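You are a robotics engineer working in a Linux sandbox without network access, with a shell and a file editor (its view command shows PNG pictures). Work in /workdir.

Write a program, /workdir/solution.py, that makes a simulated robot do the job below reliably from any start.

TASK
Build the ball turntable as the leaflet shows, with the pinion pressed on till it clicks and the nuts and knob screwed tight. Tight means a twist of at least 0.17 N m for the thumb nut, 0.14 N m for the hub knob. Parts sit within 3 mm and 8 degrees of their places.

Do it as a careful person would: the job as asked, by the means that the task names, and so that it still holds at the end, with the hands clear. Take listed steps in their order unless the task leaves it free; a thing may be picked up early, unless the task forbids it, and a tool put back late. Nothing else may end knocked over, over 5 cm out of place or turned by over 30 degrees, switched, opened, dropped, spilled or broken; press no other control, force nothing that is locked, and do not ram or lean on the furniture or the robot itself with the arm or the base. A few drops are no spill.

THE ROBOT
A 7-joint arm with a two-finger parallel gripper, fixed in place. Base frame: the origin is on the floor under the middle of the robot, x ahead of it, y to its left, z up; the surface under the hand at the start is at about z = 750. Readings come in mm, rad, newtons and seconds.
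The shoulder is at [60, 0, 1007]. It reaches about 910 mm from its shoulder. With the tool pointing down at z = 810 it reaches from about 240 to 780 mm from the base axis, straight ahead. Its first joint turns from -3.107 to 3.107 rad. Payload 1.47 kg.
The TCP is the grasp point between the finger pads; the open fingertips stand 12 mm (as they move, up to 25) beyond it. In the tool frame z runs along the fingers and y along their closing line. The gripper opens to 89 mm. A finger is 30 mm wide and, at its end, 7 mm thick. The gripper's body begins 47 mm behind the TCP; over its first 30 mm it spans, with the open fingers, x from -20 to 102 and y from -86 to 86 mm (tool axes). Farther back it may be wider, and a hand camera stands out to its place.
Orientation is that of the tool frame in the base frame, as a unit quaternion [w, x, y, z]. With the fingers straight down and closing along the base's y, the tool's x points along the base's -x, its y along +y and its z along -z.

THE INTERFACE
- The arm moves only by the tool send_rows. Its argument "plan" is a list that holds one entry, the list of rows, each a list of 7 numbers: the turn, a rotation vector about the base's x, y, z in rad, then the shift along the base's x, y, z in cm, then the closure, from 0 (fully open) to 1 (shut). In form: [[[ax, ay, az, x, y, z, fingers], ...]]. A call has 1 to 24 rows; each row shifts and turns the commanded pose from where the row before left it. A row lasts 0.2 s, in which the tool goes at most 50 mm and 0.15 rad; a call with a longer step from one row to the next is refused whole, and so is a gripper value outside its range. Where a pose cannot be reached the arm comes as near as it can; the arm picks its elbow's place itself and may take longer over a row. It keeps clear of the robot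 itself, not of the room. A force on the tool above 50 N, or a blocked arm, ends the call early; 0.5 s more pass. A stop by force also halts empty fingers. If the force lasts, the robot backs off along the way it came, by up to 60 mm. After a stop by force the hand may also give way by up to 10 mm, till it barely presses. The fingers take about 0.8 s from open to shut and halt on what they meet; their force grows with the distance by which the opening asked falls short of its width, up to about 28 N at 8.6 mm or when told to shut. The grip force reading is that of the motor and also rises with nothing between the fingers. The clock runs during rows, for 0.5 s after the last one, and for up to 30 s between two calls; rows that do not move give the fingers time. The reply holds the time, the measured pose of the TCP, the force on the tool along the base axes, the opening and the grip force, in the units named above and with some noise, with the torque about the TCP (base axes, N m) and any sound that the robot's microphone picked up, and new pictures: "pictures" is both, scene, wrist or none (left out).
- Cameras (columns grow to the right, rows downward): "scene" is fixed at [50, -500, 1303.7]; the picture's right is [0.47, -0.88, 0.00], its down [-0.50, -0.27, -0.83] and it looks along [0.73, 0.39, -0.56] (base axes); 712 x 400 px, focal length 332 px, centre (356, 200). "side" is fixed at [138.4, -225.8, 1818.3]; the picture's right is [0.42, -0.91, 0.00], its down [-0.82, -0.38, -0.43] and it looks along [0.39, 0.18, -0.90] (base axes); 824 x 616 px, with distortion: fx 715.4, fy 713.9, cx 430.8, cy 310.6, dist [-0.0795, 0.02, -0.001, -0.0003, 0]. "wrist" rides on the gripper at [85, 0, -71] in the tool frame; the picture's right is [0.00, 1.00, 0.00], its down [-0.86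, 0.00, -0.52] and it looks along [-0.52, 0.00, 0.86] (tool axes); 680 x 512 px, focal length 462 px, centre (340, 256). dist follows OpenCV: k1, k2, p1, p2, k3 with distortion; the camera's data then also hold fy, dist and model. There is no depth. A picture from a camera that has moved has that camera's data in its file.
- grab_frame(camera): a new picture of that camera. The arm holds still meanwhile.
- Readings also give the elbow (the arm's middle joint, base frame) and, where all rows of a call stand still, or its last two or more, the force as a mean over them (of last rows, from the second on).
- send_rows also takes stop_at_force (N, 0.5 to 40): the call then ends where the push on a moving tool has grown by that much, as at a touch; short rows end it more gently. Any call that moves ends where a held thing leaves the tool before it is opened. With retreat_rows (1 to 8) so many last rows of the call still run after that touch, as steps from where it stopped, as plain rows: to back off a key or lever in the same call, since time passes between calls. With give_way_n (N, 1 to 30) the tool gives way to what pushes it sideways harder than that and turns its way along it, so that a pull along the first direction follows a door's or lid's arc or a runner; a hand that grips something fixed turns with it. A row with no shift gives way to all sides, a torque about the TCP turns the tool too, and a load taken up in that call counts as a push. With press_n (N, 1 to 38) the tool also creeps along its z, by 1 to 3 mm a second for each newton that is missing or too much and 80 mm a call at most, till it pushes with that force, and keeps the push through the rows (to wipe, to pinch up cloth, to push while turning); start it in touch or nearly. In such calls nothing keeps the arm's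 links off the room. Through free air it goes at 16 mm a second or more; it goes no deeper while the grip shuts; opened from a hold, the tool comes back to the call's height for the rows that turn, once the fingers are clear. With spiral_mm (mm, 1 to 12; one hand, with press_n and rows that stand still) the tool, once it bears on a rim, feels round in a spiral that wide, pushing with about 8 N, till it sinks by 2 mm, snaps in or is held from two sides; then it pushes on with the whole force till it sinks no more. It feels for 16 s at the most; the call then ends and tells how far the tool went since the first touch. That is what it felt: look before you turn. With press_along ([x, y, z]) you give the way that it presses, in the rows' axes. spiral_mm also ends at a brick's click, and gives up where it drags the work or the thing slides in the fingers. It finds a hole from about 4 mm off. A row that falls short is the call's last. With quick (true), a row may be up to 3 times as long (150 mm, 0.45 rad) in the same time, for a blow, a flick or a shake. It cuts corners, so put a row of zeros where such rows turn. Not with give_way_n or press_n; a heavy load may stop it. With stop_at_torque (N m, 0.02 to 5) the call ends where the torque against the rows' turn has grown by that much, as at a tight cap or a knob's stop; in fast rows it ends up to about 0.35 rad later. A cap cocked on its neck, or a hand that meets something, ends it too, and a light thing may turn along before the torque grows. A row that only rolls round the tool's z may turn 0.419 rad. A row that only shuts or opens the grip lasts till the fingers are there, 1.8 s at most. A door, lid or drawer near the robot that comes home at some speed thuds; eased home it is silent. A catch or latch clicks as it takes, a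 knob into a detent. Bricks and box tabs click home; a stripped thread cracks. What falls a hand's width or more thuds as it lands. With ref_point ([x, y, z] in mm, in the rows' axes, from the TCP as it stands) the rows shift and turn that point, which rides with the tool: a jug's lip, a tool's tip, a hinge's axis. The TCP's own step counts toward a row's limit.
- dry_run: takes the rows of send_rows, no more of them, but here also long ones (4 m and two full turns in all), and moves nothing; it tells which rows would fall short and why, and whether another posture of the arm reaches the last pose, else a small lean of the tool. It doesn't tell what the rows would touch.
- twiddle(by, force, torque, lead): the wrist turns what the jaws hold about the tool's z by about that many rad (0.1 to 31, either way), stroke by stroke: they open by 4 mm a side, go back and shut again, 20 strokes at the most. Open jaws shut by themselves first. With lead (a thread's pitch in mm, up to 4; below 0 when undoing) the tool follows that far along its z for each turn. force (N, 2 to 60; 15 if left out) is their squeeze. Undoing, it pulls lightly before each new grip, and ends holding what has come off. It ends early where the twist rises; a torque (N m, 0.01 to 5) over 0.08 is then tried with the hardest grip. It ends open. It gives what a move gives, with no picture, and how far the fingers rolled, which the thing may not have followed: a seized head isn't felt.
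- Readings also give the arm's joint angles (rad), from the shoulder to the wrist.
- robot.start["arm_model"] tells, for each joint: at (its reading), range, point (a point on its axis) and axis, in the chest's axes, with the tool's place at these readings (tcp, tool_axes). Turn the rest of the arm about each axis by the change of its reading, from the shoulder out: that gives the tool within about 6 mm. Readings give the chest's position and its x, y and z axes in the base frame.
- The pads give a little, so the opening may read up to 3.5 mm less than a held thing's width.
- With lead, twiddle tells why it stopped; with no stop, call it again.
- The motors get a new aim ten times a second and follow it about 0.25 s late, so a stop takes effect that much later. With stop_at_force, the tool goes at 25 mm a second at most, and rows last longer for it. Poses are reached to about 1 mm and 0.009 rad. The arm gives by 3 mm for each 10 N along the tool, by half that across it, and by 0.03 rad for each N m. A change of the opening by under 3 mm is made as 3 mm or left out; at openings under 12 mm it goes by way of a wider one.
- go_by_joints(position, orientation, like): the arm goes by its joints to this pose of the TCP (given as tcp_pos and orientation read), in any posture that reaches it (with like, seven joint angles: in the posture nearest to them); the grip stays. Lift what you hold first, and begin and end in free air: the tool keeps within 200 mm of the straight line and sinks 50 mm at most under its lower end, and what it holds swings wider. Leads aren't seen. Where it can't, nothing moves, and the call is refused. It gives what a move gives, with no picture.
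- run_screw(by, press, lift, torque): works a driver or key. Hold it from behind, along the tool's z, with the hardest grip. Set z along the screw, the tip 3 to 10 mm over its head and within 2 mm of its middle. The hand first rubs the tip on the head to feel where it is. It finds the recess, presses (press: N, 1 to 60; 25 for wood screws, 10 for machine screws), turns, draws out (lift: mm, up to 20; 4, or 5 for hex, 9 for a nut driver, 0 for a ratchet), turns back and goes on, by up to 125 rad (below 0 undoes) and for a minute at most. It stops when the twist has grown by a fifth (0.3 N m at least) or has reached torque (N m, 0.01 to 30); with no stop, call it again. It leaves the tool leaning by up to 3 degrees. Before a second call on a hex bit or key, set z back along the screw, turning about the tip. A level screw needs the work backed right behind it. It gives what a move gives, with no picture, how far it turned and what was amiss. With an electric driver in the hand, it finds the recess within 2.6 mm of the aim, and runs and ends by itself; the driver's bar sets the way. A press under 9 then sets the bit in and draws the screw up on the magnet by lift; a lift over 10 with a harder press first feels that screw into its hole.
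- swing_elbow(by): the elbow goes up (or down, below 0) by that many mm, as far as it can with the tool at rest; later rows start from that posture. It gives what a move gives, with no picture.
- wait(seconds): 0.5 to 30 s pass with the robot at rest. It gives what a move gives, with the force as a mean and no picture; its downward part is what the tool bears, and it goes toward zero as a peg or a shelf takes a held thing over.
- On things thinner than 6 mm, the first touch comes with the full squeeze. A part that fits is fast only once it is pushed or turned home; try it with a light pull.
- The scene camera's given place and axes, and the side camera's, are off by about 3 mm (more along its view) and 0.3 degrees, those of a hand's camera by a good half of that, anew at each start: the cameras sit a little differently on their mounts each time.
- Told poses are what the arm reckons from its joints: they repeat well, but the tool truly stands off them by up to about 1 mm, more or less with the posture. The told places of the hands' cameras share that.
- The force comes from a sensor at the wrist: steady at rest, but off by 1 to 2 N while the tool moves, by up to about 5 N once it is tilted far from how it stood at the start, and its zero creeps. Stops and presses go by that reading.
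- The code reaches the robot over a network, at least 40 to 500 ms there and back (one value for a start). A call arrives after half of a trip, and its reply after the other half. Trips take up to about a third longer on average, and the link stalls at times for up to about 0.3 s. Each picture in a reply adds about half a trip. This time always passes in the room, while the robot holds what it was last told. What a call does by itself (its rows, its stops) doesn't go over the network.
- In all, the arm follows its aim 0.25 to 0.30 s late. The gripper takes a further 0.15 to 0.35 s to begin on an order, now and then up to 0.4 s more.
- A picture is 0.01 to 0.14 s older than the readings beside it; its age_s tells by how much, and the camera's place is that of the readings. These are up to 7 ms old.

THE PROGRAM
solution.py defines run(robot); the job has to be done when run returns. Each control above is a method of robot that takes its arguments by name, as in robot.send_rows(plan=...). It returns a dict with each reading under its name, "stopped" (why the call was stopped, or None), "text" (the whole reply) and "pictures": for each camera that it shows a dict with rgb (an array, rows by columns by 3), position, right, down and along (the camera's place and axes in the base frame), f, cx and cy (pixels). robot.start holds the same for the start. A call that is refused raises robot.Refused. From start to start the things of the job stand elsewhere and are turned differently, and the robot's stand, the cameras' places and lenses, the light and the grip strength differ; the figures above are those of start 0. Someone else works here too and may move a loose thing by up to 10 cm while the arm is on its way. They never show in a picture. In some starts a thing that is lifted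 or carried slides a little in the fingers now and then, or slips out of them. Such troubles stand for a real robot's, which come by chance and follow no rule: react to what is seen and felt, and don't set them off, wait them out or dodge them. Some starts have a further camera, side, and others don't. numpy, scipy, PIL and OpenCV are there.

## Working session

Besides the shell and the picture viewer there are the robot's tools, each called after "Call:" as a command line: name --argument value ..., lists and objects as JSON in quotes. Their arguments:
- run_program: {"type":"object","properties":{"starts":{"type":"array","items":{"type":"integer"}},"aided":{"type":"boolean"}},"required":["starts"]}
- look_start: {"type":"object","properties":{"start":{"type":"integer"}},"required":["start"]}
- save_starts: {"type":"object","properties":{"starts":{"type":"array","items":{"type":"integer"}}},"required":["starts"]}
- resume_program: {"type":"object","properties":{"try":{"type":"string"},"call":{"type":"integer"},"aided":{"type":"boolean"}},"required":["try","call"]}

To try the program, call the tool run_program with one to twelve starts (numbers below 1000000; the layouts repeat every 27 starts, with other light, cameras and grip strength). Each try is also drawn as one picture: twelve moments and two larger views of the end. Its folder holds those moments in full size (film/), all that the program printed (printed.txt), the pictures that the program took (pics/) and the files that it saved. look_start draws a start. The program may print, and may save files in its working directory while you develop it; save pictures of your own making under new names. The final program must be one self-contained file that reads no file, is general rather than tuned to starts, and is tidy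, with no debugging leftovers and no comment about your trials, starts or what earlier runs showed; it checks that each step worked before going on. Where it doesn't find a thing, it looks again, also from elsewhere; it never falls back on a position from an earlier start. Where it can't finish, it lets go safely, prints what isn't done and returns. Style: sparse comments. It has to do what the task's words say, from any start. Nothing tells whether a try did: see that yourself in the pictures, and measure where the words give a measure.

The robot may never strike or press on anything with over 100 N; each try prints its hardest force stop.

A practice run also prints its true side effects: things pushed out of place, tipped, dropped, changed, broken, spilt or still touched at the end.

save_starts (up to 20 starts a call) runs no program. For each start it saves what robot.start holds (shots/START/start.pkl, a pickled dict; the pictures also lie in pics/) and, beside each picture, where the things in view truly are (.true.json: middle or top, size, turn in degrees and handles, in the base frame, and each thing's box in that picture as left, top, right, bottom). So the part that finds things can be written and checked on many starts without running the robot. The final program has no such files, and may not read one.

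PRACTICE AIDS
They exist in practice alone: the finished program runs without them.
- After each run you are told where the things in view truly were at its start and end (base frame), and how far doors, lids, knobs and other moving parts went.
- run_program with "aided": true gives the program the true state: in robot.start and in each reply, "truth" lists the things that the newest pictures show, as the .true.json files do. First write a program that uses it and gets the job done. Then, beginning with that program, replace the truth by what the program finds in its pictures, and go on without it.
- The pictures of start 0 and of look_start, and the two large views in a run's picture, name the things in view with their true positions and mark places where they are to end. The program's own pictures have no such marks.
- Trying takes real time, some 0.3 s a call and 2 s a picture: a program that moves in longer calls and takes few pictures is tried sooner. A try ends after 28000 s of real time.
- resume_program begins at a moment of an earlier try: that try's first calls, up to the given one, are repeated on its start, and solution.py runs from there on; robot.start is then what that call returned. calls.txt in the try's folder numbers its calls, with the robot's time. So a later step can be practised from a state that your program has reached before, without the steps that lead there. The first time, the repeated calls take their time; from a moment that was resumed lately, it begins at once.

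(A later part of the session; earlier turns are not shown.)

```bash
cd /workdir; cat src/a_head* src/b_shape* src/c_parts*
```

```text
"""Builds the ball turntable of the leaflet with one arm and its wrist camera.

Parts are found by colour and shape, then measured by fitting 3-D edge models
to the pictures. Lengths are in mm, angles in rad, forces in N.
"""
import itertools

import cv2
import numpy as np
from scipy.spatial.transform import Rotation

PI = np.pi
UP = np.array([0.0, 0.0, 1.0])
DOWN = np.diag([-1.0, 1.0, -1.0])
LENS_AXES = Rotation.from_rotvec([0, -0.5431, 0]).as_matrix() @ np.array(
    [[0.0, -1, 0], [1, 0, 0], [0, 0, 1]])


def vec(*values):
    return np.array(values, float)


def norm(v):
    return np.linalg.norm(v, axis=-1)


def unit(v):
    return v / np.maximum(norm(v), 1e-9)[..., None]


def turn(rotvec):
    return Rotation.from_rotvec(rotvec).as_matrix()


def rotvec(R):
    return Rotation.from_matrix(R).as_rotvec()


def about_z(angle):
    return turn([0, 0, angle])


def leaning(axis):
    """The shortest turn that takes the vertical to this axis."""
    normal = np.cross(UP, unit(axis))
    return turn(unit(normal) * np.arctan2(norm(normal), unit(axis)[2]))


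def wrap(angle, period=2 * PI):
    return (angle + period / 2) % period - period / 2


class Pose:
    def __init__(self, p=(0, 0, 0), R=None):
        self.p = np.array(p, float)
        self.R = np.eye(3) if R is None else np.array(R, float)

    def __call__(self, points):
        return np.asarray(points, float) @ self.R.T + self.p

    def __matmul__(self, other):
        return Pose(self(other.p), self.R @ other.R)

    def inv(self):
        return Pose(-self.p @ self.R, self.R.T)

    def nudged(self, d):
        """Shifted by d[:3] and turned by d[3:] about its own origin."""
        return Pose(self.p + d[:3], turn(d[3:]) @ self.R)

    def turned(self, R, about):
        """Turned by R, in the outer axes, about a point given in its own."""
        return Pose(self(about) - R @ self.R @ about, R @ self.R)

    @property
    def yaw(self):
        return np.arctan2(self.R[1, 0] - self.R[0, 1], self.R[0, 0] + self.R[1, 1])

    @property
    def tilt(self):
        return np.arccos(np.clip(self.R[2, 2], -1, 1))


def upright(p, yaw=0.0):
    return Pose(p, about_z(yaw))


def raised(pose, by):
    return Pose(pose.p + by * UP, pose.R)


def backed(pose, by):
    return Pose(pose((0, 0, -by)), pose.R)


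def grid(radius, step):
    ticks = np.arange(-(radius // step), radius // step + 1) * step
    cells = np.stack(np.meshgrid(ticks, ticks, 0), -1).reshape(-1, 3)
    return cells[norm(cells) <= radius + 1e-6]


LENS = Pose((85, 0, -71), LENS_AXES)


# ---------------------------------------------------------------- edge models

class Shape:
    """Edges that a part shows, and the solids that hide what lies behind it."""

    def __init__(self):
        self.points = np.zeros((0, 3))
        self.tangents = np.zeros((0, 3))
        self.cones = []
        self.boxes = []
        self.outlines = []
        self.ball = None
        self.under = None
        self.shiny = False
        self.toothless = None

    def edges(self, points, tangents):
        self.points = np.vstack([self.points, points])
        self.tangents = np.vstack([self.tangents, unit(tangents)])
        return self

    def ring(self, r, z, at=(0, 0)):
        a = np.linspace(0, 2 * PI, int(np.clip(5 * r, 20, 120)), endpoint=False)
        c, s = np.cos(a), np.sin(a)
        return self.edges(np.c_[at[0] + r * c, at[1] + r * s, z + 0 * a], np.c_[-s, c, 0 * a])

    def line(self, a, b, step=2.0):
        a, b = vec(*a), vec(*b)
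        n = max(1, int(norm(b - a) / step))
        t = (np.arange(n)[:, None] + 0.5) / n
        return self.edges(a + t * (b - a), np.tile(b - a, (n, 1)))

    def path(self, corners, z, step=2.0, closed=True):
        corners = list(corners)
        for a, b in zip(corners, corners[1:] + corners[:1] * closed):
            self.line((*a, z), (*b, z), step)
        return self

    def cone(self, r0, z0, z1, r1=None, at=(0, 0), outline=True):
        cone = (at[0], at[1], z0, z1, r0, r0 if r1 is None else r1)
        self.cones.append(cone)
        if outline:
            self.outlines.append(cone)
        return self

    def box(self, low, high):
        self.boxes.append((vec(*low), vec(*high)))
        return self

    def gear(self, teeth, tip, root, z0, z1):
        pitch = 2 * PI / teeth
        for k in range(teeth):
            corners = [(r * np.cos((k + a) * pitch), r * np.sin((k + a) * pitch)) for r, a in
                       ((root, -0.3), (tip, -0.13), (tip, 0.13), (root, 0.3), (root, 0.7))]
            self.path(corners, z1, closed=False)
        self.toothless = (self.toothless or Shape()).ring((tip + root) / 2, z1)
        return self.cone(tip - 0.5, z0, z1, outline=False)

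    def below(self, *rings):
        """Rings (radius, height) that count only when the part is seen from its side or below."""
        self.under = Shape()
        for r, z in rings:
            self.under.ring(r, z)
        return self

    def seen_from(self, eye):
        """Edge points and tangents, with the outlines of the round solids."""
        shown = [self, self.under] if self.under and unit(eye)[2] < 0.4 else [self]
        points, tangents = [s.points for s in shown], [s.tangents for s in shown]
        if self.ball:
            to_eye = eye - self.ball * UP
            lift = self.ball ** 2 / norm(to_eye)
            rim = Shape().ring(np.sqrt(self.ball ** 2 - lift ** 2), lift)
            R = leaning(to_eye)
            return rim.points @ R.T + self.ball * UP, rim.tangents @ R.T
        for x, y, z0, z1, r0, r1 in self.outlines:
            d = eye[:2] - (x, y)
            reach = (r0 + (r1 - r0) * (eye[2] - z0) / (z1 - z0)) / max(norm(d), 1e-6)
            if abs(reach) > 0.9:
                continue
            n = max(2, int((z1 - z0) / 1.5))
            t = (np.arange(n)[:, None] + 0.5) / n
            sides = vec(-1, -0.4, 0.4, 1) if self.shiny and unit(eye)[2] < 0.5 else vec(-1, 1)
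            for a in np.arctan2(d[1], d[0]) + np.arccos(reach) * sides:
                low = vec(x + r0 * np.cos(a), y + r0 * np.sin(a), z0)
                high = vec(x + r1 * np.cos(a), y + r1 * np.sin(a), z1)
                points.append(low + t * (high - low))
                tangents.append(np.tile(unit(high - low), (n, 1)))
        return np.vstack(points), np.vstack(tangents)

    def contains(self, P, margin=0.0):
        inside = np.zeros(P.shape[:-1], bool)
        z = P[..., 2]
        for x, y, z0, z1, r0, r1 in self.cones:
            r = r0 + (r1 - r0) * np.clip((z - z0) / (z1 - z0), 0, 1) + margin
            inside |= ((z > z0 - margin) & (z < z1 + margin)
                       & ((P[..., 0] - x) ** 2 + (P[..., 1] - y) ** 2 < r * r))
        for low, high in self.boxes:
            inside |= np.all((P > low - margin) & (P < high + margin), axis=-1)
        return inside

    def surface(self, step=3.0):
        """Points spread over the solids' faces."""
        def ticks(a, b):
            return np.linspace(a, b, 2 + int(abs(b - a) / step))

        out = []
        for x, y, z0, z1, r0, r1 in self.cones:
            levels = [(r0 + (r1 - r0) * (z - z0) / (z1 - z0), z) for z in ticks(z0, z1)]
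            ends = [(r, z) for rim, z in ((r0, z0), (r1, z1)) for r in ticks(0, rim)[:-1]]
            for r, z in levels + ends:
                a = ticks(0, 2 * PI * r) / max(r, 1e-6)
                out.append(np.c_[x + r * np.cos(a), y + r * np.sin(a), z + 0 * a])
        for low, high in self.boxes:
            P = np.stack(np.meshgrid(*map(ticks, low, high)), -1).reshape(-1, 3)
            out.append(P[np.any(P == high, axis=1) | np.any(P == low, axis=1)])
        return np.vstack(out)

    def hides(self, points, eye, margin):
        steps = np.r_[np.arange(1.0, 12, 1.0), np.arange(12.0, 160, 2.0)]
        rays = points[:, None] + steps[:, None] * unit(eye - points)[:, None]
        return self.contains(rays, margin).any(axis=1)


# ---------------------------------------------------------------- the kit
# Each part has its origin in the middle of its underside, z up.

TABLE, MAT, PLATE = 750.0, 756.0, 768.0
TIGHT = 0.25  # N m, with a margin over what nuts and knob need
AXLE, STUDS, CRADLE = (0.0, -46.45), ((-42.0, 0.0), (42.0, 0.0)), (0.0, 34.5)
BOSSES = [(46.3 * np.cos(a), 46.3 * np.sin(a)) for a in np.arange(3) * 2 * PI / 3]


def base_shape():
    """The origin is on the plate's top, under the idler pin."""
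    shape = Shape().path([(-56.6, -100), (56.6, -100), (56.6, 87.2), (-56.6, 87.2)], 0, 4)
    for half in (24.45, 21.7):
        near, far = CRADLE[1] - half, CRADLE[1] + half
        shape.path([(10.8, far), (half, far), (half, near), (-half, near), (-half, far),
                    (-10.8, far)], 7.4, closed=False)
    for side, at in zip((-1, 1), STUDS):
        shape.box((side * 23.1 - 1.3, 10.1, 0), (side * 23.1 + 1.3, 58.9, 7.4))
        shape.cone(2.8, 0, 55, at=at)
    shape.ring(5.8, 27.3).cone(5.8, 0, 27.3).cone(2.86, 27.3, 51)
    shape.ring(8.8, 28, AXLE).cone(8.8, 0, 28, at=AXLE).cone(3.82, 28, 97, at=AXLE)
    return shape.box((-56.6, -100, -12), (56.6, 87.2, 0))


def motor_shape():
    a, b = 20.95, 17.4
    shape = Shape().path([(a, -b), (a, b), (b, a), (-b, a), (-a, b), (-a, -b), (-b, -a), (b, -a)],
                         22.9)
    for x in (-15.5, 15.5):
        shape.ring(1.32, 22.9, (x, 15.5)).ring(1.32, 22.9, (x, -15.5))
    shape.ring(10.95, 24.8).cone(10.95, 22.9, 24.8, outline=False)
    shape.cone(2.5, 24.8, 37, outline=False).box((-8, a, 3), (8, 27.6, 10.6))
    return shape.box((-a, -b, 0), (a, b, 22.9)).box((-b, -a, 0), (b, a, 22.9))


def tube_shape():
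    """Its mirroring side shows streaks as well as its outline."""
    shape = Shape().ring(5.9, 46).ring(3.23, 46).cone(5.9, 0, 46).below((5.9, 0), (3.23, 0))
    shape.shiny = True
    return shape


def bridge_shape():
    shape = Shape().box((-52.9, -11.9, 0), (52.9, 11.9, 5)).ring(3.41, 5)
    for side, at in zip((-1, 1), STUDS):
        shape.line((-47, side * 11.92, 5), (47, side * 11.92, 5))
        shape.line((side * 52.9, -6, 5), (side * 52.9, 6, 5)).ring(3.41, 5, at)
    return shape


def platter_shape():
    shape = Shape().ring(66, 5.7).cone(66, 0, 5.7, outline=False)
    for at in BOSSES:
        shape.ring(15.57, 8.75, at).cone(15.57, 5.7, 8.75, at=at, outline=False)
    return shape.ring(11.85, 20).ring(4.16, 20).cone(11.85, 5.7, 20)


def ball_shape():
    shape = Shape()
    shape.ball = 20.0
    profile = [(20 * np.sin(a), 20 - 20 * np.cos(a)) for a in np.linspace(0, PI, 7)]
    for (r0, z0), (r1, z1) in zip(profile, profile[1:]):
        shape.cone(r0, z0, z1, r1)
    return shape


# Colours as ranges of hue (degrees, from -60), saturation and value. Brass glares from above.
BLUE = [((198, 0.42, 0.15), (230, 1, 1))]
ORANGE = [((15, 0.6, 0.2), (36, 1, 1))]
RED = [((-14, 0.5, 0.12), (14, 1, 1))]
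SEAL = [((-20, 0.2, 0.2), (18, 1, 1))]
YELLOW = [((38, 0.5, 0.25), (62, 1, 1))]
BRASS = [((28, 0.27, 0.08), (72, 1, 1)), ((25, 0.03, 0.86), (130, 1, 1))]
BLACK = [((-60, 0, 0), (300, 0.25, 0.38))]
GREY = [((-60, 0, 0.2), (300, 0.2, 0.9))]
PALE = [((-60, 0, 0.3), (300, 0.3, 1))]


class Kind:
    """A sort of part.

    The pads bear on it, width apart, between the heights of grip and stay over ledge. Its edges
    repeat so often in a turn; it can be gripped from so many sides (0: any). Tipped over, it
    comes to rest at one of the tilts; if it flips, either end may be up.
    """

    def __init__(self, name, shape, colour, width=0, grip=None, ledge=-5, repeats=0, sides=0,
                 offsets=(0,), tilts=(), flips=False, share=0.8, shut=0):
        self.name, self.shape, self.colour, self.share = name, shape, colour, share
        self.width, self.grip, self.ledge, self.offsets = width, grip, ledge, offsets
        self.shut = shut
        self.repeats, self.sides, self.tilts, self.flips = repeats, sides, (0, *tilts), flips
        self.cloud = shape.surface()
        self.height = self.cloud[:, 2].max()
        self.radius = norm(self.cloud[:, :2]).max()
        self.middle = UP * self.height / 2

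    def resting(self, tilt):
        """Its pose on a floor at z = 0."""
        pose = Pose(R=turn((0, tilt, 0)))
        return Pose(-pose(self.middle) * (1, 1, 0) - UP * pose(self.cloud)[:, 2].min(), pose.R)


BASE = Kind("base", base_shape(), GREY, repeats=1, share=0.5)
BEARING = Kind("bearing", Shape().ring(10.9, 7).ring(9.35, 7).ring(5.87, 7).ring(4.14, 7)
               .cone(10.9, 0, 7), SEAL, 21.8, (-2, 7), flips=True, share=0.3)
MOTOR = Kind("motor", motor_shape(), PALE, 41.9, (9.5, 22.9), 9, repeats=4, sides=4)
DOUBLE_GEAR = Kind("double gear", Shape().gear(32, 25.4, 22.4, 0, 6).gear(14, 11.9, 9, 6, 18)
                   .ring(3.13, 18), PALE, 20, (7.5, 18), 7.2, repeats=32)
PINION = Kind("pinion", Shape().gear(14, 11.85, 8.97, 0, 12).ring(2.55, 12), BRASS, 20, (1.5, 12),
              repeats=14, tilts=[PI / 2], flips=True)
BIG_GEAR = Kind("big gear", Shape().gear(48, 37.4, 34.5, 0, 8).ring(9.9, 37).ring(4.14, 37)
                .cone(9.9, 8, 37), ORANGE, 19.8, (19, 37), 10, repeats=48)
TUBE = Kind("spacer tube", tube_shape(), PALE, 11.8, (33, 46), tilts=[PI / 2], flips=True,
            share=0.5)
BRIDGE = Kind("bridge", bridge_shape(), BLUE, 23.8, (-1, 5), repeats=2, sides=2,
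              offsets=(-26, 26), flips=True)
NUT = Kind("thumb nut", Shape().ring(12.23, 13).ring(3.13, 13).cone(12.23, 4, 13)
           .cone(7, 0, 4, outline=False), BRASS, 24.5, (3, 13), tilts=[PI / 2, PI])
PLATTER = Kind("platter", platter_shape(), BLUE, 23.7, (11, 20), 10.5, repeats=3)
KNOB = Kind("knob", Shape().ring(12.9, 17.2).cone(12.9, 4, 17.2).cone(7, 0, 4, outline=False),
            BLACK, 25.8, (5, 17), tilts=[PI / 2, PI])
STAND = Kind("ball stand", Shape().ring(14.6, 30).ring(8.92, 30).ring(18.5, 0)
             .cone(18.5, 0, 30, 14.6), RED, 33, (14, 30), tilts=[1.7, PI])
BALL = Kind("ball", ball_shape(), YELLOW, 40, (10, 20), shut=30)
CONNECTOR = Shape().path([(-8, 21.5), (-8, 27.6), (8, 27.6), (8, 21.5)], 10.6, 0.7, closed=False)


class Thing:
    def __init__(self, kind, pose, merit=0.0):
        self.kind, self.pose, self.merit = kind, pose, merit
        self.placed = False

    @property
    def middle(self):
        return self.pose(self.kind.middle)
```

```bash
cd /workdir; cat src/d_view* src/e_fit* src/f_arm*
```

```text
# --------------------------------------------------------------------- vision

def sample(image, uv):
    flat = np.ascontiguousarray(uv, np.float32).reshape(-1, 2)
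    count = len(flat)
    grid = np.vstack([flat, np.zeros((1024 - count % 1024, 2), np.float32)]).reshape(-1, 1024, 2)
    out = cv2.remap(image, grid, None, cv2.INTER_LINEAR, borderMode=cv2.BORDER_REPLICATE)
    return out.reshape(grid.shape[0] * 1024, -1)[:count].reshape(uv.shape[:-1] + image.shape[2:])


def edge_field(rgb):
    """Each pixel's edge direction, as cosine and sine of twice its angle, faded where weak."""
    gx, gy = (cv2.Sobel(rgb, -1, *d, ksize=3) / 8 for d in ((1, 0), (0, 1)))
    field = np.dstack([(gx * gx - gy * gy).sum(axis=2), (2 * gx * gy).sum(axis=2)])
    return field / (norm(field) + 8 * np.sqrt(norm(field)) + 1e-6)[..., None]


def doubled(normals):
    nx, ny = normals.T
    return np.c_[nx * nx - ny * ny, 2 * nx * ny]


def fingertip(gap):
    """How far the fingertips stand beyond the TCP."""
    return np.sqrt(55.0 ** 2 - (gap / 2 - 9) ** 2) - 29.5


class View:
    """A wrist picture together with the poses of camera and tool."""

    def __init__(self, reply, lens):
        picture = reply["pictures"]["wrist"]
        self.f, self.centre = picture["f"], vec(picture["cx"], picture["cy"]) - 0.5
        u, _, v = np.linalg.svd(np.array([picture[k] for k in ("right", "down", "along")]).T)
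        self.tool = Pose(reply["tcp_pos"], u @ v @ LENS_AXES.T)
        self.gap = reply["finger_gap"]
        self.rgb = cv2.GaussianBlur(picture["rgb"].astype(np.float32), (0, 0), 0.7)
        self.size = vec(*self.rgb.shape[1::-1])
        self.hsv = cv2.cvtColor(self.rgb / 255, cv2.COLOR_RGB2HSV)
        self.hsv[..., 0] = (self.hsv[..., 0] + 60) % 360 - 60
        self.calibrate(lens)

    def calibrate(self, lens):
        self.camera = self.tool @ lens
        self.eye = self.camera.p
        self.free = np.ones(self.rgb.shape[:2], np.uint8)
        tip = fingertip(self.gap) - 1.85
        for side in (-1, 1):
            corners = [(x * wide, side * (self.gap / 2 + y), tip - back) for x in (-1, 1)
                       for back, wide, thick in ((-0.5, 16, 7.6), (37, 16, 14), (53, 17, 34))
                       for y in (-0.3, thick)]
            self.blank(self.free, self.tool(corners))
        inner = cv2.erode(self.free, np.ones((3, 3), np.uint8), borderValue=0)
        self.field = edge_field(self.rgb) * inner[..., None]

    def blank(self, mask, corners):
        uv = np.clip(self.project(corners), -20000, 20000)
        cv2.fillConvexPoly(mask, cv2.convexHull(np.int32(uv.round())), 0)

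    def coloured(self, colour):
        return np.max([cv2.inRange(self.hsv, vec(*a), vec(*b)) for a, b in colour], axis=0) // 255

    def project(self, points):
        q = (points - self.camera.p) @ self.camera.R
        return self.centre + self.f * q[..., :2] / np.maximum(q[..., 2:], 1e-3)

    def on_plane(self, uv, z):
        uv = np.asarray(uv, float)
        ray = np.concatenate([(uv - self.centre) / self.f, np.ones_like(uv[..., :1])], -1)
        ray = ray @ self.camera.R.T
        return self.eye + ray * ((z - self.eye[2]) / ray[..., 2:])

    def shows(self, uv, border=4):
        inside = np.all((uv > border) & (uv < self.size - border), axis=-1)
        return inside & (sample(self.free, uv) > 0)

    def normals(self, points, tangents):
        along = unit(self.project(points + 0.1 * tangents) - self.project(points))
        return np.c_[-along[:, 1], along[:, 0]]

    def visible(self, shape, pose, others=(), most=1000):
        """The edge points of the shape (own frame) that nothing hides."""
        eye = pose.inv()(self.eye)
        points, tangents = shape.seen_from(eye)
        points, tangents = (a[::1 + len(a) // most] for a in (points, tangents))
        keep = self.shows(self.project(pose(points))) & ~shape.hides(points, eye, -0.25)
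        for other, where in others:
            back = where.inv()
            keep[keep] = ~other.hides(back(pose(points[keep])), back(self.eye), 0.4)
        return points[keep], tangents[keep]

    def find_edges(self, uv, normals, reach):
        """Offset (pixels, along the normals) and strength of the best edge near each point."""
        s = np.arange(-np.ceil(reach) - 1.5, np.ceil(reach) + 1.6, 0.5)
        along = np.c_[normals[:, 1], -normals[:, 0]]
        line = uv[:, None] + s[:, None] * normals[:, None]
        profile = sum(sample(self.rgb, line + k * along[:, None]) for k in (-1, 0, 1)) / 3
        slope, s = norm(profile[:, 2:] - profile[:, :-2]), s[1:-1]
        peak = (slope[:, 1:-1] >= slope[:, :-2]) & (slope[:, 1:-1] > slope[:, 2:])
        merit = peak * np.sqrt(slope[:, 1:-1]) * np.exp(-0.5 * (s[1:-1] / (0.7 * reach)) ** 2)
        k, row = merit.argmax(axis=1) + 1, np.arange(len(uv))
        a, b, c = slope[row, k - 1], slope[row, k], slope[row, k + 1]
        offset = s[k] + 0.25 * np.clip((a - c) / np.minimum(a - 2 * b + c, -1e-6), -1, 1)
        return offset, b * peak[row, k - 1]


def finger_edges(gap):
    shape, tip, y = Shape(), fingertip(gap) - 1.85, gap / 2 + 0.09
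    for k in (-1, 1):
        shape.line((-11, k * y, tip - 0.11), (11, k * y, tip - 0.11), 1.5)
        shape.line((-14.74, k * y, tip - 3), (-14.74, k * y, tip - 22), 1.3)
        shape.line((15.83, k * (y + 6.88), tip - 2), (15.83, k * (y + 6.88), tip - 14), 0.9)
        shape.line((14.83, k * (y + 3), tip), (14.83, k * (y + 6), tip), 0.5)
    return shape


def lens_from_fingers(views):
    """The camera's true seat on the hand, from where the fingers show in its pictures."""
    lens, stiffness = LENS, 2 / np.square([1.5] * 3 + [0.002] * 3)
    for reach in (16, 10, 6, 3, 2, 2):
        H = np.diag(stiffness)
        g = -stiffness * np.r_[lens.p - LENS.p, rotvec(lens.R @ LENS.R.T)]
        for view in views:
            shape = finger_edges(view.gap)
            points, shots = view.tool(shape.points), []
            for d in np.vstack([1e-3 * np.eye(6), np.zeros(6)]):
                view.camera = view.tool @ lens.nudged(d)
                shots.append(view.project(points))
            uv, normals = shots.pop(), view.normals(points, shape.tangents @ view.tool.R.T)
            offset, strength = view.find_edges(uv, normals, reach)
            J = ((np.array(shots) - uv) * normals).sum(axis=2).T / 1e-3
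            weight = np.clip((strength - 5) / 30, 0, 1) / (1 + (offset / max(0.5, reach / 3)) ** 2)
            weight *= (uv[:, 1] < view.size[1] - 5) / len(views)
            H, g = H + J.T @ (J * weight[:, None]), g + J.T @ (weight * offset)
        lens = lens.nudged(np.linalg.solve(H, g))
    return lens


class Fit:
    def __init__(self, pose, support, count):
        self.pose, self.support, self.count = pose, support, count


def scan(shape, poses, views, shifts=np.zeros((1, 3)), others=()):
    """Of these poses, each moved by each shift, the one whose edges match best, and its merit."""
    best = (poses[0], -1.0)
    for pose in poses:
        total, count = np.zeros(len(shifts)), 12
        for view in views:
            points, tangents = view.visible(shape, pose, others, 200)
            if len(points):
                expected = doubled(view.normals(pose(points), tangents @ pose.R.T))
                seen = sample(view.field, view.project(pose(points) + shifts[:, None]))
                total, count = total + (seen * expected).sum(axis=(1, 2)), count + len(points)
        if total.max() / count > best[1]:
            best = (Pose(pose.p + shifts[total.argmax()], pose.R), total.max() / count)
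    return best


def fit(shape, pose, views, sigma, others=(), in_hand=False, prior=None,
        reaches=(4, 3, 2, 1.5, 1.5)):
    """Least-squares pose from edges; sigma tells how far it may stray from the prior."""
    prior = prior or pose
    stiffness = 2.0 / np.square(sigma)
    for reach in reaches:
        stray = np.r_[pose.p - prior.p, rotvec(pose.R @ prior.R.T)]
        H, g, hits, count = np.diag(stiffness), -stiffness * stray, 0, 0
        for view in views:
            frame = view.tool if in_hand else Pose()
            where = frame @ pose
            points, tangents = view.visible(shape, where, others)
            if not len(points):
                continue
            uv = view.project(where(points))
            normals = view.normals(where(points), tangents @ where.R.T)
            offset, strength = view.find_edges(uv, normals, reach)
            J = np.array([((view.project((frame @ pose.nudged(d))(points)) - uv) * normals).sum(1)
                          for d in 1e-3 * np.eye(6)]).T / 1e-3
            weight = np.clip((strength - 2) / 12, 0, 1) / (1 + (offset / max(0.5, reach / 3)) ** 2)
            H, g = H + J.T @ (J * weight[:, None]), g + J.T @ (weight * offset)
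            hits, count = hits + np.sum((strength > 4) & (abs(offset) < 0.9)), count + len(points)
        pose = pose.nudged(np.linalg.solve(H, g))
    return Fit(pose, hits / max(count, 1), count)


# ------------------------------------------------------------------------ arm

SHOULDER = vec(60, 0, 1007)
OPEN = 88.9


def hand(p, yaw, lean=(0, 0, 0)):
    """Tool pose: fingers down, turned by yaw, then leant by a rotation vector."""
    return Pose(p, turn(lean) @ about_z(yaw) @ DOWN)


def yaw_and_lean(pose):
    axis = np.cross(UP, -pose.R[:, 2])
    lean = unit(axis) * np.arctan2(norm(axis), -pose.R[2, 2])
    return Pose(R=turn(-lean) @ pose.R @ DOWN).yaw, lean


def azimuth(p):
    return np.arctan2(p[1], p[0] - SHOULDER[0])


def wrist_angle(pose):
    """About the reading of the last joint in the upright posture."""
    return wrap(azimuth(pose.p) - PI - yaw_and_lean(pose)[0])


def spare_reach(pose):
    """By how much the wrist could stand farther from the shoulder."""
    along = pose.R[:, 2]
    wrist = pose.p - 247 * along - SHOULDER
    return 630 - norm(wrist - 76 * unit(wrist - (wrist @ along) * along))


def within_reach(pose):
    while spare_reach(pose) < 0:
        pose = Pose(pose.p - 3 * unit((pose.p - SHOULDER) * (1, 1, 0)), pose.R)
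    return pose


def between(start, goal, step):
    """Poses from after start up to goal, turning the way round that the wrist allows."""
    (yaw0, lean0), (yaw1, lean1) = yaw_and_lean(start), yaw_and_lean(goal)
    spin = wrap(yaw1 - yaw0)
    if abs(spin) > 0.3 or norm(goal.p - start.p) > 100:
        spin = azimuth(goal.p) - azimuth(start.p) - (wrist_angle(goal) - wrist_angle(start))
    count = int(np.ceil(max(norm(goal.p - start.p) / step,
                            (abs(spin) + norm(lean1 - lean0)) / 0.145, 1)))
    return [hand(start.p + t * (goal.p - start.p), yaw0 + t * spin, lean0 + t * (lean1 - lean0))
            for t in np.arange(1, count + 1) / count]


def camera_at(eye, target, yaw=-PI / 2):
    """The tool pose that has the camera at eye, looking at target."""
    R = hand(eye, yaw).R
    now, wanted = R @ LENS.R[:, 2], unit(vec(*target) - eye)
    axis = np.cross(now, wanted)
    R = turn(unit(axis) * np.arctan2(norm(axis), now @ wanted)) @ R
    return Pose(eye - R @ LENS.p, R)


class Arm:
    """Keeps track of the commanded pose, so that goals can be given outright."""

    def __init__(self, robot):
        self.robot = robot
        self.open_to(robot.start["finger_gap"])
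        self.heard = ""
        self.take(robot.start, True)

    def take(self, reply, resync=False, arrived=True):
        self.reply = reply
        w, x, y, z = reply["orientation"]
        self.pose = Pose(reply["tcp_pos"], Rotation.from_quat([x, y, z, w]).as_matrix())
        self.gap = reply["finger_gap"]
        self.stopped = reply["stopped"] or ""
        self.heard += str(reply.get("heard") or "")
        if resync or self.stopped or arrived and norm(self.pose.p - self.aim.p) > 6:
            self.aim = self.pose

    def send(self, rows, picture=False, **options):
        for k in range(0, len(rows), 24):
            plan = [[[float(v) for v in row] for row in rows[k:k + 24]]]
            last = k + 24 >= len(rows)
            if picture and last:
                options["pictures"] = "wrist"
            self.take(self.robot.send_rows(plan=plan, **options), "press_n" in options, last)
            if self.stopped:
                break
        return self.reply

    def still(self, count=1):
        return [[0, 0, 0, 0, 0, 0, self.closure]] * count

    def rows_to(self, goal, step):
        rows = []
        for pose in between(self.aim, goal, step):
            rows.append([*rotvec(pose.R @ self.aim.R.T), *(pose.p - self.aim.p) / 10, self.closure])
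            self.aim = pose
        return rows

    def move(self, *goals, step=48.0, rest=0, **options):
        rows = [row for goal in goals for row in self.rows_to(goal, step)]
        return self.send(rows + self.still(rest), **options)

    def settle(self, goal, within=0.35):
        """The joints move in steps, so each fresh approach lands a little differently."""
        bias = np.zeros(3)
        for k in range(7):
            aim = Pose(goal.p + bias, goal.R)
            self.move(*[raised(aim, 5 + k % 3)] * (k > 0), aim)
            miss = (goal.p - self.pose.p) * (1, 1, 0)
            if self.stopped or norm(miss) < within + 0.03 * k:
                break
            bias += 0.4 * miss

    def lower(self, by, step, force):
        """Straight down; tells whether a touch came first."""
        goal = raised(self.aim, self.pose.p[2] - by - self.aim.p[2])
        self.move(goal, step=step, stop_at_force=force)
        return bool(self.stopped)

    def press(self, force, rows, **options):
        self.send(self.still(rows), press_n=force, press_along=[0, 0, -1], **options)

    def open_to(self, gap):
        """Sets the opening for the rows to come."""
        self.closure = float(np.clip(1 - gap / OPEN, 0, 1))

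    def grip(self, gap):
        self.open_to(gap)
        self.send(self.still(2))
        if self.stopped:
            self.send(self.still(3))

    def twiddle(self, **options):
        self.take(self.robot.twiddle(**options), True)
        self.open_to(self.gap)

    def unwind(self):
        """Rolls the hand away from the end of its last joint."""
        wrist = self.reply["joint angles"][6]
        count = int(max(abs(wrist) - 1.9, 0) / 0.14)
        if count:
            self.send([[0, 0, 0.14 * np.sign(wrist), 0, 0, 0, self.closure]] * count)
            self.aim = Pose(self.aim.p, self.pose.R)

    def by_joints(self, goal):
        x, y, z, w = Rotation.from_matrix(goal.R).as_quat()
        like = [azimuth(goal.p), 0.2, 0, 1.7, 0, 1.3, wrist_angle(goal)]
        self.aim = goal
        self.take(self.robot.go_by_joints(
            position=goal.p.tolist(), orientation=[float(v) for v in (w, x, y, z)],
            like=[float(v) for v in like]))
```

```bash
cd /workdir; cat src/g_find* src/h_plan*
```

```text
# ------------------------------------------------------------ finding the parts

WORKSPACE = (230, 860), (-580, 620)
# In the base's frame: the mat, and the corners of the leaflet and the bin.
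MAT_CORNERS = vec(-122, -358), vec(147, 320)
LEAFLET = [(x, y, z - 18) for y in (-270, 280) for x, z in ((155, 0), (300, 255), (330, 0))]
PLATE_BOX = list(itertools.product((-58, 58), (-102, 89), (-12, 8)))
BIN = list(itertools.product((-135, 185), (-640, -428), (-18, 64)))


def hiders(things, kind, pose):
    return [(t.kind.shape, t.pose) for t in things
            if norm((t.pose.p - pose.p)[:2]) < t.kind.radius + kind.radius + 60]


def overlap(a, b):
    small, large = sorted((a, b), key=lambda thing: thing.kind.radius)
    points = small.pose(small.kind.cloud[::5])
    return max(large.kind.shape.contains(large.pose.inv()(points + dz * UP), 1).mean()
               for dz in (-20, -10, 0, 10)) > 0.12


def showing(views, point):
    return [view for view in views if view.shows(view.project(point[None]))[0]]


def colour_share(kind, pose, views, others):
    """How much of the part's upper side has its colour, against what is usual."""
    points = kind.cloud[::1 + len(kind.cloud) // 400]
    points = pose(points[~kind.shape.hides(points, 1e4 * pose.R[2], 0.2)])
    shares = [0.0]
    for view in views:
        seen = view.shows(view.project(points))
        for shape, where in others:
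            seen &= ~shape.hides(where.inv()(points), where.inv()(view.eye), 0)
        if seen.mean() > 0.3:
            shares.append(sample(view.coloured(kind.colour), view.project(points[seen])).mean())
    return min(max(shares) / kind.share, 1.0)


def turnings(kind, pose, step, about):
    """The pose at all those turns about the vertical that show other edges."""
    repeats, reach = kind.repeats, kind.radius
    if pose.tilt > 0.6 and pose.tilt < PI - 0.3:
        repeats, reach = 1 + kind.flips, max(kind.radius, kind.height / 2)
    count = int(np.ceil(2 * PI * reach / repeats / step / 1.5)) if repeats else 1
    return [pose.turned(about_z(2 * PI * k / count / max(repeats, 1)), about)
            for k in range(count)]


def tooth_turns(kind, pose):
    steps = np.arange(4) * PI / 2 / kind.repeats if kind.shape.toothless else [0]
    return [pose @ upright((0, 0, 0), a) for a in steps]


def judged(kind, pose, views, others):
    edges = scan(kind.shape, [pose], views, others=others)[1]
    return Thing(kind, pose, edges * colour_share(kind, pose, views, others) ** 2)


def refine(kind, pose, views, others):
    """The thing as it fits best near this pose: resting level, unless it is plainly tilted."""
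    def fitted(start, slack, handicap):
        sigma = (3, 3, 2, slack, slack, 0.1)
        pose = fit(kind.shape, start, views, sigma, others, reaches=(5, 4, 3, 2, 1.5, 1.5)).pose
        thing = judged(kind, pose, views, others)
        thing.merit -= handicap
        return thing

    rest = min(kind.tilts + (PI,) * kind.flips, key=lambda tilt: abs(tilt - pose.tilt))
    top = UP * kind.shape.points[:, 2].mean() if rest == 0 and kind is not BALL else kind.middle
    level = pose.turned(turn(unit(np.cross(UP, pose.R[:, 2])) * (rest - pose.tilt)), top)
    found = [fitted(level, 0.004, 0)]
    if kind is BALL or kind is TUBE and rest != PI / 2:
        return found[0]
    found.append(fitted(pose if abs(rest - pose.tilt) > 0.03 else found[0].pose, 0.1, 0.015))
    if 0.05 < found[-1].merit < 0.45 and rest == 0 and kind.radius < 40:
        poses = [p.turned(turn(tilt * about_z(a)[0]), top) for p in tooth_turns(kind, level)
                 for tilt in (0.2, 0.4) for a in np.arange(8) * PI / 4]
        tilted, _ = scan(kind.shape, poses, views[-1:], grid(4, 1), others)
        found.append(fitted(tilted, 0.1, 0.03))
    return max(found, key=lambda thing: thing.merit)


def facing(motor, views):
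    """The motor's pose turned so that its connector is where the pictures show one."""
    poses = [motor @ upright((0, 0, 0), k * PI / 2) for k in range(4)]
    body = Shape().box((-21, -21, 0), (21, 21, 23))
    merits = [sum(scan(CONNECTOR, [pose], [view], grid(0.5, 0.5), [(body, motor)])[1]
                  for view in views) for pose in poses]
    return poses[np.argmax(merits)]


def glimpses(kind, tilt, view, ignored):
    """Rough poses on the mat's level, with merits, from a top-down warp of the picture."""
    step = np.clip(kind.radius / 12, 1.5 if kind.repeats else 1, 3)
    rest, shape = kind.resting(tilt), kind.shape.toothless or kind.shape
    points, tangents = shape.seen_from(1e4 * rest.R[2])
    shown = ~shape.hides(points, 1e4 * rest.R[2], -0.25)
    level = np.percentile(rest(points[shown])[:, 2], 55, method="nearest")
    shown &= abs(rest(points)[:, 2] - level) < 8

    corners = view.on_plane(view.size * [(0, 0), (0, 1), (1, 0), (1, 1)], MAT + level)
    xs, ys = (np.arange(max(corners[:, k].min(), low), min(corners[:, k].max(), high), step)
              for k, (low, high) in enumerate(WORKSPACE))
    uv = view.project(np.stack(np.meshgrid(xs, ys, MAT + level), -1)[:, :, 0])
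    usable = cv2.erode(view.free, np.ones((5, 5), np.uint8), borderValue=0)
    for hull in ignored:
        view.blank(usable, hull)
    usable = np.float32(sample(usable, uv))
    blur = (step - 0.95) * view.f / (view.eye[2] - MAT)
    field = edge_field(sample(cv2.GaussianBlur(view.rgb, (0, 0), blur), uv)) * usable[..., None]
    tint = usable * sample(view.coloured(kind.colour), uv)
    tint = cv2.GaussianBlur(tint, (0, 0), 0.4 * min(kind.radius, 30) / step)

    poses = [rest] if kind.shape.toothless and not tilt else turnings(kind, rest, step, kind.middle)
    half, merits = int(max(kind.radius, kind.height) / step) + 2, []
    for pose in poses:
        kernel = np.zeros((2, 2 * half + 1, 2 * half + 1), np.float32)
        col, row = np.int32(np.round(pose(points[shown])[:, :2] / step + half)).T
        expected = -doubled(unit((tangents[shown] @ pose.R.T)[:, :2])) / shown.sum()
        for k in (0, 1):
            np.add.at(kernel[k], (row, col), expected[:, k])
        merits.append(sum(cv2.filter2D(field[..., k], -1, kernel[k], borderType=cv2.BORDER_CONSTANT)
                          for k in (0, 1)))
    merit = np.max(merits, axis=0) * np.minimum(tint / kind.share, 1)
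    merit *= np.hypot(*np.meshgrid(xs - SHOULDER[0], ys)) < 840
    peaks = (merit > 0.12) & (merit == cv2.dilate(merit, np.ones((9, 9), np.uint8)))
    for row, col in zip(*np.nonzero(peaks)):
        pose = poses[np.argmax([m[row, col] for m in merits])]
        spot = vec(xs[col], ys[row], MAT + level)
        yield merit[row, col], Pose(pose.p + spot - level * UP, pose.R), spot, view


def candidates(kind, views, floor, known=(), ignored=(), most=7, tipped=False):
    """Things of this kind that the views may show, the likeliest first."""
    found = []
    for tilt in kind.tilts if tipped or kind is TUBE else (0,):
        rough, spots = [g for view in views for g in glimpses(kind, tilt, view, ignored)], []
        for _, pose, spot, view in sorted(rough, key=lambda glimpse: -glimpse[0]):
            if len(spots) == most or any(norm(spot - s) < 0.5 * kind.radius + 9 for s in spots):
                continue
            spots.append(spot)
            ray = (view.eye - spot) / (view.eye - spot)[2]
            pose = Pose(pose.p + (floor(spot) - MAT) * ray, pose.R)
            others = hiders(known, kind, pose)
            pose, _ = scan(kind.shape, tooth_turns(kind, pose), [view], grid(3, 1), others)
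            seen = [v for v in showing(views, spot) if v is not view] + [view]
            if len(seen) > 1:
                pose, _ = scan(kind.shape, [pose], seen, np.arange(-7.5, 14, 1.5)[:, None] * ray,
                               others)
            thing = refine(kind, pose, seen, others)
            sunk = floor(thing.pose.p) - thing.pose(kind.cloud)[:, 2].min()
            thing.merit *= 1 - np.clip((sunk - 8) / 6, 0, 0.7) * (kind is not BASE)
            found.append(thing)
    return sorted(found, key=lambda thing: -thing.merit)


# ------------------------------------------------------------------- planning

KEEP_OUT = np.vstack([
    [(155 + 0.57 * z, y, z - 18) for z in range(0, 260, 10) for y in range(-270, 280, 10)],
    Shape().box(np.min(BIN, axis=0), np.max(BIN, axis=0)).surface(7)])
FLIP = turn((PI, 0, 0))


def hand_boxes(gap):
    """The half of the hand with y > 0, as boxes in the tool frame."""
    y, tip = gap / 2, fingertip(gap)
    return [((-16, y, tip - 20), (16, y + 7, tip)), ((-16, y, tip - 42), (16, y + 14, tip - 17)),
            ((-19, y + 4, -80), (19, y + 34, tip - 42)), ((-22, 0, -80), (102, 50, -47)),
            ((-50, 0, -300), (110, 60, -77))]


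def clearance(tool, boxes, cloud):
    P = tool.inv()(cloud)
    P[:, 1] = abs(P[:, 1])
    P = P[(abs(P[:, 0] - 20) < 130) & (P[:, 1] < 130)]
    gaps = [norm(np.maximum(np.maximum(low - P, P - high), 0)).min(initial=30)
            for low, high in boxes]
    return min(gaps)


def hand_corners(gap):
    """The points of the hand that come nearest to the table; the body's have a margin."""
    tips = [(x, side * (gap / 2 + y), fingertip(gap) - back) for side in (-1, 1) for y in (0, 7, 14)
            for x, back in ((-15, 3), (-12, 0), (0, 0), (12, 0), (15, 3))]
    return np.array(tips + [(x, side * high[1], high[2] + 4) for low, high in hand_boxes(gap)[2:]
                            for x in (low[0] - 4, high[0] + 4) for side in (-1, 1)])


def spins(count):
    return [upright((0, 0, 0), a) for a in np.arange(count) * 2 * PI / count]


def right_way_up(kind, pose):
    """The poses that look the same as this one and are fit to start from."""
    flipped = pose @ Pose(2 * kind.middle, FLIP)
    return [p for p in (pose, flipped) if p.tilt < 2.2] if kind.flips else [pose]


def grasps(kind, tipping, inverted):
    """Tool poses in the part's frame, each with a cost; slanted if the part is to be tipped."""
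    tip = fingertip(kind.width)
    end = Pose(UP * sum(kind.grip), FLIP) if inverted else Pose()
    leans = (0.5, 0.65, 0.8, 0.95, 1.1) if tipping else (0, 0.2, 0.4, 0.6)
    for lean, shift, offset, height in itertools.product(
            sorted({*leans, *np.negative(leans)}), (0, -7, 7), kind.offsets,
            np.arange(kind.grip[0], kind.grip[1] - 3.4, 2.4)):
        R = DOWN @ turn((0, lean, 0))
        tool = end @ Pose(vec(offset, 0, height) - R @ (shift, 0, tip), R)
        if tool([(-15, 0, tip), (15, 0, tip)])[:, 2].min() >= kind.ledge:
            yield tool, 40 * abs(lean) + 0.4 * abs(shift) + 0.8 * (height - kind.grip[0])


def posture_cost(tool):
    """Infinite where the arm can't go; else least with the fingers down and room to spare."""
    lean, spare = np.arccos(np.clip(-tool.R[2, 2], -1, 1)), spare_reach(raised(tool, 30))
    wrist = wrist_angle(tool)
    if (lean > 1.25 or spare < 0 or abs(wrist) > PI - 0.25 - 0.6 * lean
            or norm(tool((0, 0, -247))[:2]) < 265):
        return np.inf
    outward = tool.R[:2, 2] @ unit((tool.p - SHOULDER)[:2])
    return 10 * lean + 20 * max(-outward, 0) + 0.2 * max(15 - spare, 0) + max(abs(wrist) - 1.8, 0)


def room_cost(room):
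    return np.inf if room < 1.5 else 30 / room - 1


def angle_between(a, b):
    return np.arccos(np.clip((np.sum(a.R * b.R) - 1) / 2, -1, 1))


class Trouble(Exception):
    """A step went wrong and has to be tried afresh."""


class Seat:
    """Where a part belongs on another; it enters from so high and may drop the last bit."""

    def __init__(self, kind, on=None, at=(0, 0), z=0, entry=0, turns=24, drops=(0,), pitch=0,
                 tilt=0):
        self.kind, self.on, self.at, self.entry = kind, on, vec(*at, z), entry
        self.turns, self.drops, self.pitch, self.tilt = turns, drops, pitch, tilt
        self.thing, self.tried = None, False

    def target(self):
        under = self.on.thing.pose if self.on else Pose()
        return upright(under.p, under.yaw) @ Pose(self.at)

    def ways(self, hold):
        """The poses, in the target's frame, in which a part so held may come to rest."""
        if not self.tilt:
            return spins(self.turns)
        roll = upright((0, 0, 0), np.arctan2(hold.R[1, 0], hold.R[1, 1]))
        return [spin @ self.kind.resting(self.tilt) @ roll @ side
                for spin in spins(self.turns) for side in spins(2)]

    def holds(self, thing):
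        target = self.target()
        miss = thing.pose.p - target.p
        turned = wrap(thing.pose.yaw - target.yaw, 2 * PI / self.turns) if self.turns < 24 else 0
        return (norm(miss[:2]) < 2.5 and abs(miss[2]) < 2.9 and abs(turned) < 0.09
                and thing.pose.tilt < 0.09)


def leaflet():
    """The seats, in the order of the leaflet's steps."""
    base = Seat(BASE)
    motor = Seat(MOTOR, base, CRADLE, 0, 8, turns=1)
    platter = Seat(PLATTER, base, AXLE, 72, 26, turns=3)
    stands = [Seat(STAND, platter, at, 5.7, 4) for at in BOSSES]
    return [base, Seat(BEARING, base, AXLE, 28, 70, drops=(0, 4, 8, 12)), motor,
            Seat(DOUBLE_GEAR, base, (0, 0), 27.3, 24), Seat(PINION, motor, (0, 0), 27, 10.5),
            Seat(BIG_GEAR, base, AXLE, 35, 63),
            *[Seat(TUBE, base, at, 0, 56, drops=(0, 4, 8, 12, 20, 30, 40)) for at in STUDS],
            Seat(BRIDGE, base, (0, 0), 46, 10, turns=2, drops=(1, 3)),
            *[Seat(NUT, base, at, 51, 6, pitch=1.0) for at in STUDS], platter,
            Seat(KNOB, platter, (0, 0), 20, 7, pitch=1.25), *stands,
            *[Seat(BALL, stand, (0, 0), 27.9, 3) for stand in stands]]


class Bench:
    """What is known of the things on the table, and where that leaves room for the hand."""

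    def __init__(self):
        self.seats = leaflet()
        self.things, self.shunned = [], []
        self.held = self.hold = None

    @property
    def base(self):
        return self.seats[0].thing

    def others(self, thing=None):
        return [t for t in self.things if t is not thing and t is not self.held]

    def loose(self, kind):
        return [t for t in self.things if t.kind is kind and not t.placed]

    def wanted(self, kind):
        return sum(seat.kind is kind and not seat.thing for seat in self.seats)

    def cloud(self, near, radius=220, without=None):
        parts = [t.pose(t.kind.cloud) for t in self.others(without)]
        cloud = np.vstack(parts + [self.base.pose(KEEP_OUT)])
        return cloud[norm(cloud[:, :2] - near[:2]) < radius]

    def floor(self, points, margin=0.0):
        xy = self.base.pose.inv()(points)[..., :2]
        on = [np.all((xy + margin > low) & (xy - margin < high), axis=-1)
              for low, high in ((PLATE_BOX[0][:2], PLATE_BOX[-1][:2]), MAT_CORNERS)]
        return np.select(on, [PLATE, MAT], TABLE)

    def grounded(self, tool, corners):
        points = tool(corners)
        return (points[:, 2] - self.floor(points, 3)).min() < 1.2

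    def route(self, start, goal, gaps):
        """Up, across and down, no higher than the things on the way call for."""
        boxes = [box for gap in gaps for box in hand_boxes(gap)]
        if self.held:
            P = self.hold(self.held.kind.cloud)
            boxes.append(((P[:, 0].min(), 0, P[:, 2].min()),
                          (P[:, 0].max(), abs(P[:, 1]).max(), P[:, 2].max())))
        cloud = self.cloud((start.p + goal.p) / 2, norm(goal.p - start.p) / 2 + 220)[::2]
        lowest = max(start.p[2], goal.p[2])
        for z in np.arange(lowest, max(lowest + 1, 1100), 15):
            ends = [within_reach(raised(pose, z - pose.p[2])) for pose in (start, goal)]
            if all(clearance(pose, boxes, cloud) > 14 for pose in between(*ends, 20)):
                break
        return [*ends, goal]

    def overlook(self, point, near, pitch=0.5, distance=170):
        """A tool pose, turned much like near, with the camera on the point; at 0.5 from above."""
        cloud, best = self.cloud(point)[::2], (np.inf, None)
        for spin, lean, extra in itertools.product(spins(12), (0.5, 0.25, 0), (0, 50, 100)):
            R = spin.R @ DOWN @ turn((0, lean, 0))
            tool = Pose(point - R @ LENS((0, -0.1 * distance, distance + extra)), R)
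            cost = (posture_cost(tool) + 40 * abs(lean - pitch) + 0.06 * extra
                    + 2 * angle_between(tool, near))
            if cost < best[0] and clearance(tool, hand_boxes(OPEN), cloud) > 15:
                best = (cost, tool)
        if not best[1]:
            raise Trouble("it is out of reach")
        return best[1]

    def placing(self, seat, hold, cloud):
        """The cheapest way to bring a part so held to its seat: cost, its pose there, drop."""
        kind, target, best = seat.kind, seat.target(), (np.inf, None, 0)
        boxes = hand_boxes(kind.width) + hand_boxes(kind.width + 7)[:3]
        corners = hand_corners(kind.width)
        for drop, way in itertools.product(seat.drops, seat.ways(hold)):
            tool = raised(target @ way, drop) @ hold.inv()
            cost = posture_cost(tool) + drop + 0.7 * abs(wrap(yaw_and_lean(tool)[0] + 2))
            if (cost < best[0] and spare_reach(raised(tool, seat.entry + 10 - drop)) > 0
                    and not self.grounded(tool, corners)):
                cost += room_cost(clearance(tool, boxes, cloud))
                best = min(best, (cost, way, drop), key=lambda option: option[0])
        return best

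    def grasp_options(self, thing, seat, near):
        kind = thing.kind
        shunned = [tool for tool in self.shunned if norm(tool.p - thing.middle) < 70]
        for pose in right_way_up(kind, thing.pose):
            lying, tipping = 0.7 < pose.tilt < 2.4, abs(pose.tilt - seat.tilt) > 0.7
            level = np.arctan2(pose.R[2, 1], pose.R[2, 0]) if lying else 0
            for index, (grasp, cost) in enumerate(grasps(kind, tipping, pose.tilt > 2.4)):
                if seat.pitch and grasp.R[2, 2] > -0.999:
                    continue
                for spin in spins(2 if lying else kind.sides or 24):
                    tool = pose @ upright((0, 0, 0), level) @ spin @ grasp
                    extra = posture_cost(tool) + 1.5 * angle_between(tool, near) + sum(
                        15 * max(0, 1 - angle_between(tool, other)) for other in shunned)
                    yield cost + extra, index, pose, tool

    def plan_grasp(self, thing, seat, near):
        """How to take the thing so that it can go to the seat: its pose, the tool's, the opening."""
        kind, best, placings = thing.kind, (np.inf,), {}
        cloud, around = (self.cloud(p, without=thing) for p in (thing.pose.p, seat.target().p))
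        corners = np.vstack([hand_corners(kind.width), hand_corners(kind.width + 18)])
        for cost, index, pose, tool in sorted(self.grasp_options(thing, seat, near),
                                              key=lambda option: option[0]):
            if cost >= best[0]:
                break
            if self.grounded(tool, corners):
                continue
            room, opening = min(
                (room_cost(clearance(tool, hand_boxes(gap) + hand_boxes(kind.width)[:2], cloud))
                 + extra, gap) for gap, extra in ((kind.width + 18, 0), (kind.width + 9, 3)))
            if cost + room < best[0]:
                key = index if seat.turns == 24 else id(tool)
                if key not in placings:
                    placings[key] = self.placing(seat, tool.inv() @ pose, around)[0]
                if cost + room + placings[key] < best[0]:
                    best = (cost + room + placings[key], pose, tool, opening)
        return best[1:]

    def spare_seat(self, thing, tilt=0):
        """A free place on the bare table to set a part down."""
        def merit(spot):
            room = norm((self.cloud(spot, without=thing) - spot)[:, :2]).min(initial=200)
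            return min(room, thing.kind.radius + 90) - 0.02 * norm(spot - thing.pose.p)

        spot = max((self.base.pose((x, y, 0)) for x in (-175, -205) for y in range(-200, 300, 30)),
                   key=merit)
        return Seat(thing.kind, None, spot[:2], TABLE, 5, drops=(0, 2, 5), tilt=tilt)

    def next_stops(self, thing, seat):
        """Where the thing can go from how it lies; it turns by a quarter at the most each time."""
        kind = thing.kind
        tilt = min(pose.tilt for pose in right_way_up(kind, thing.pose))
        if tilt > 2.4:
            return [self.spare_seat(thing, kind.tilts[1])]
        return [seat] * (tilt < 0.7 or kind is TUBE) + [self.spare_seat(thing)]
```

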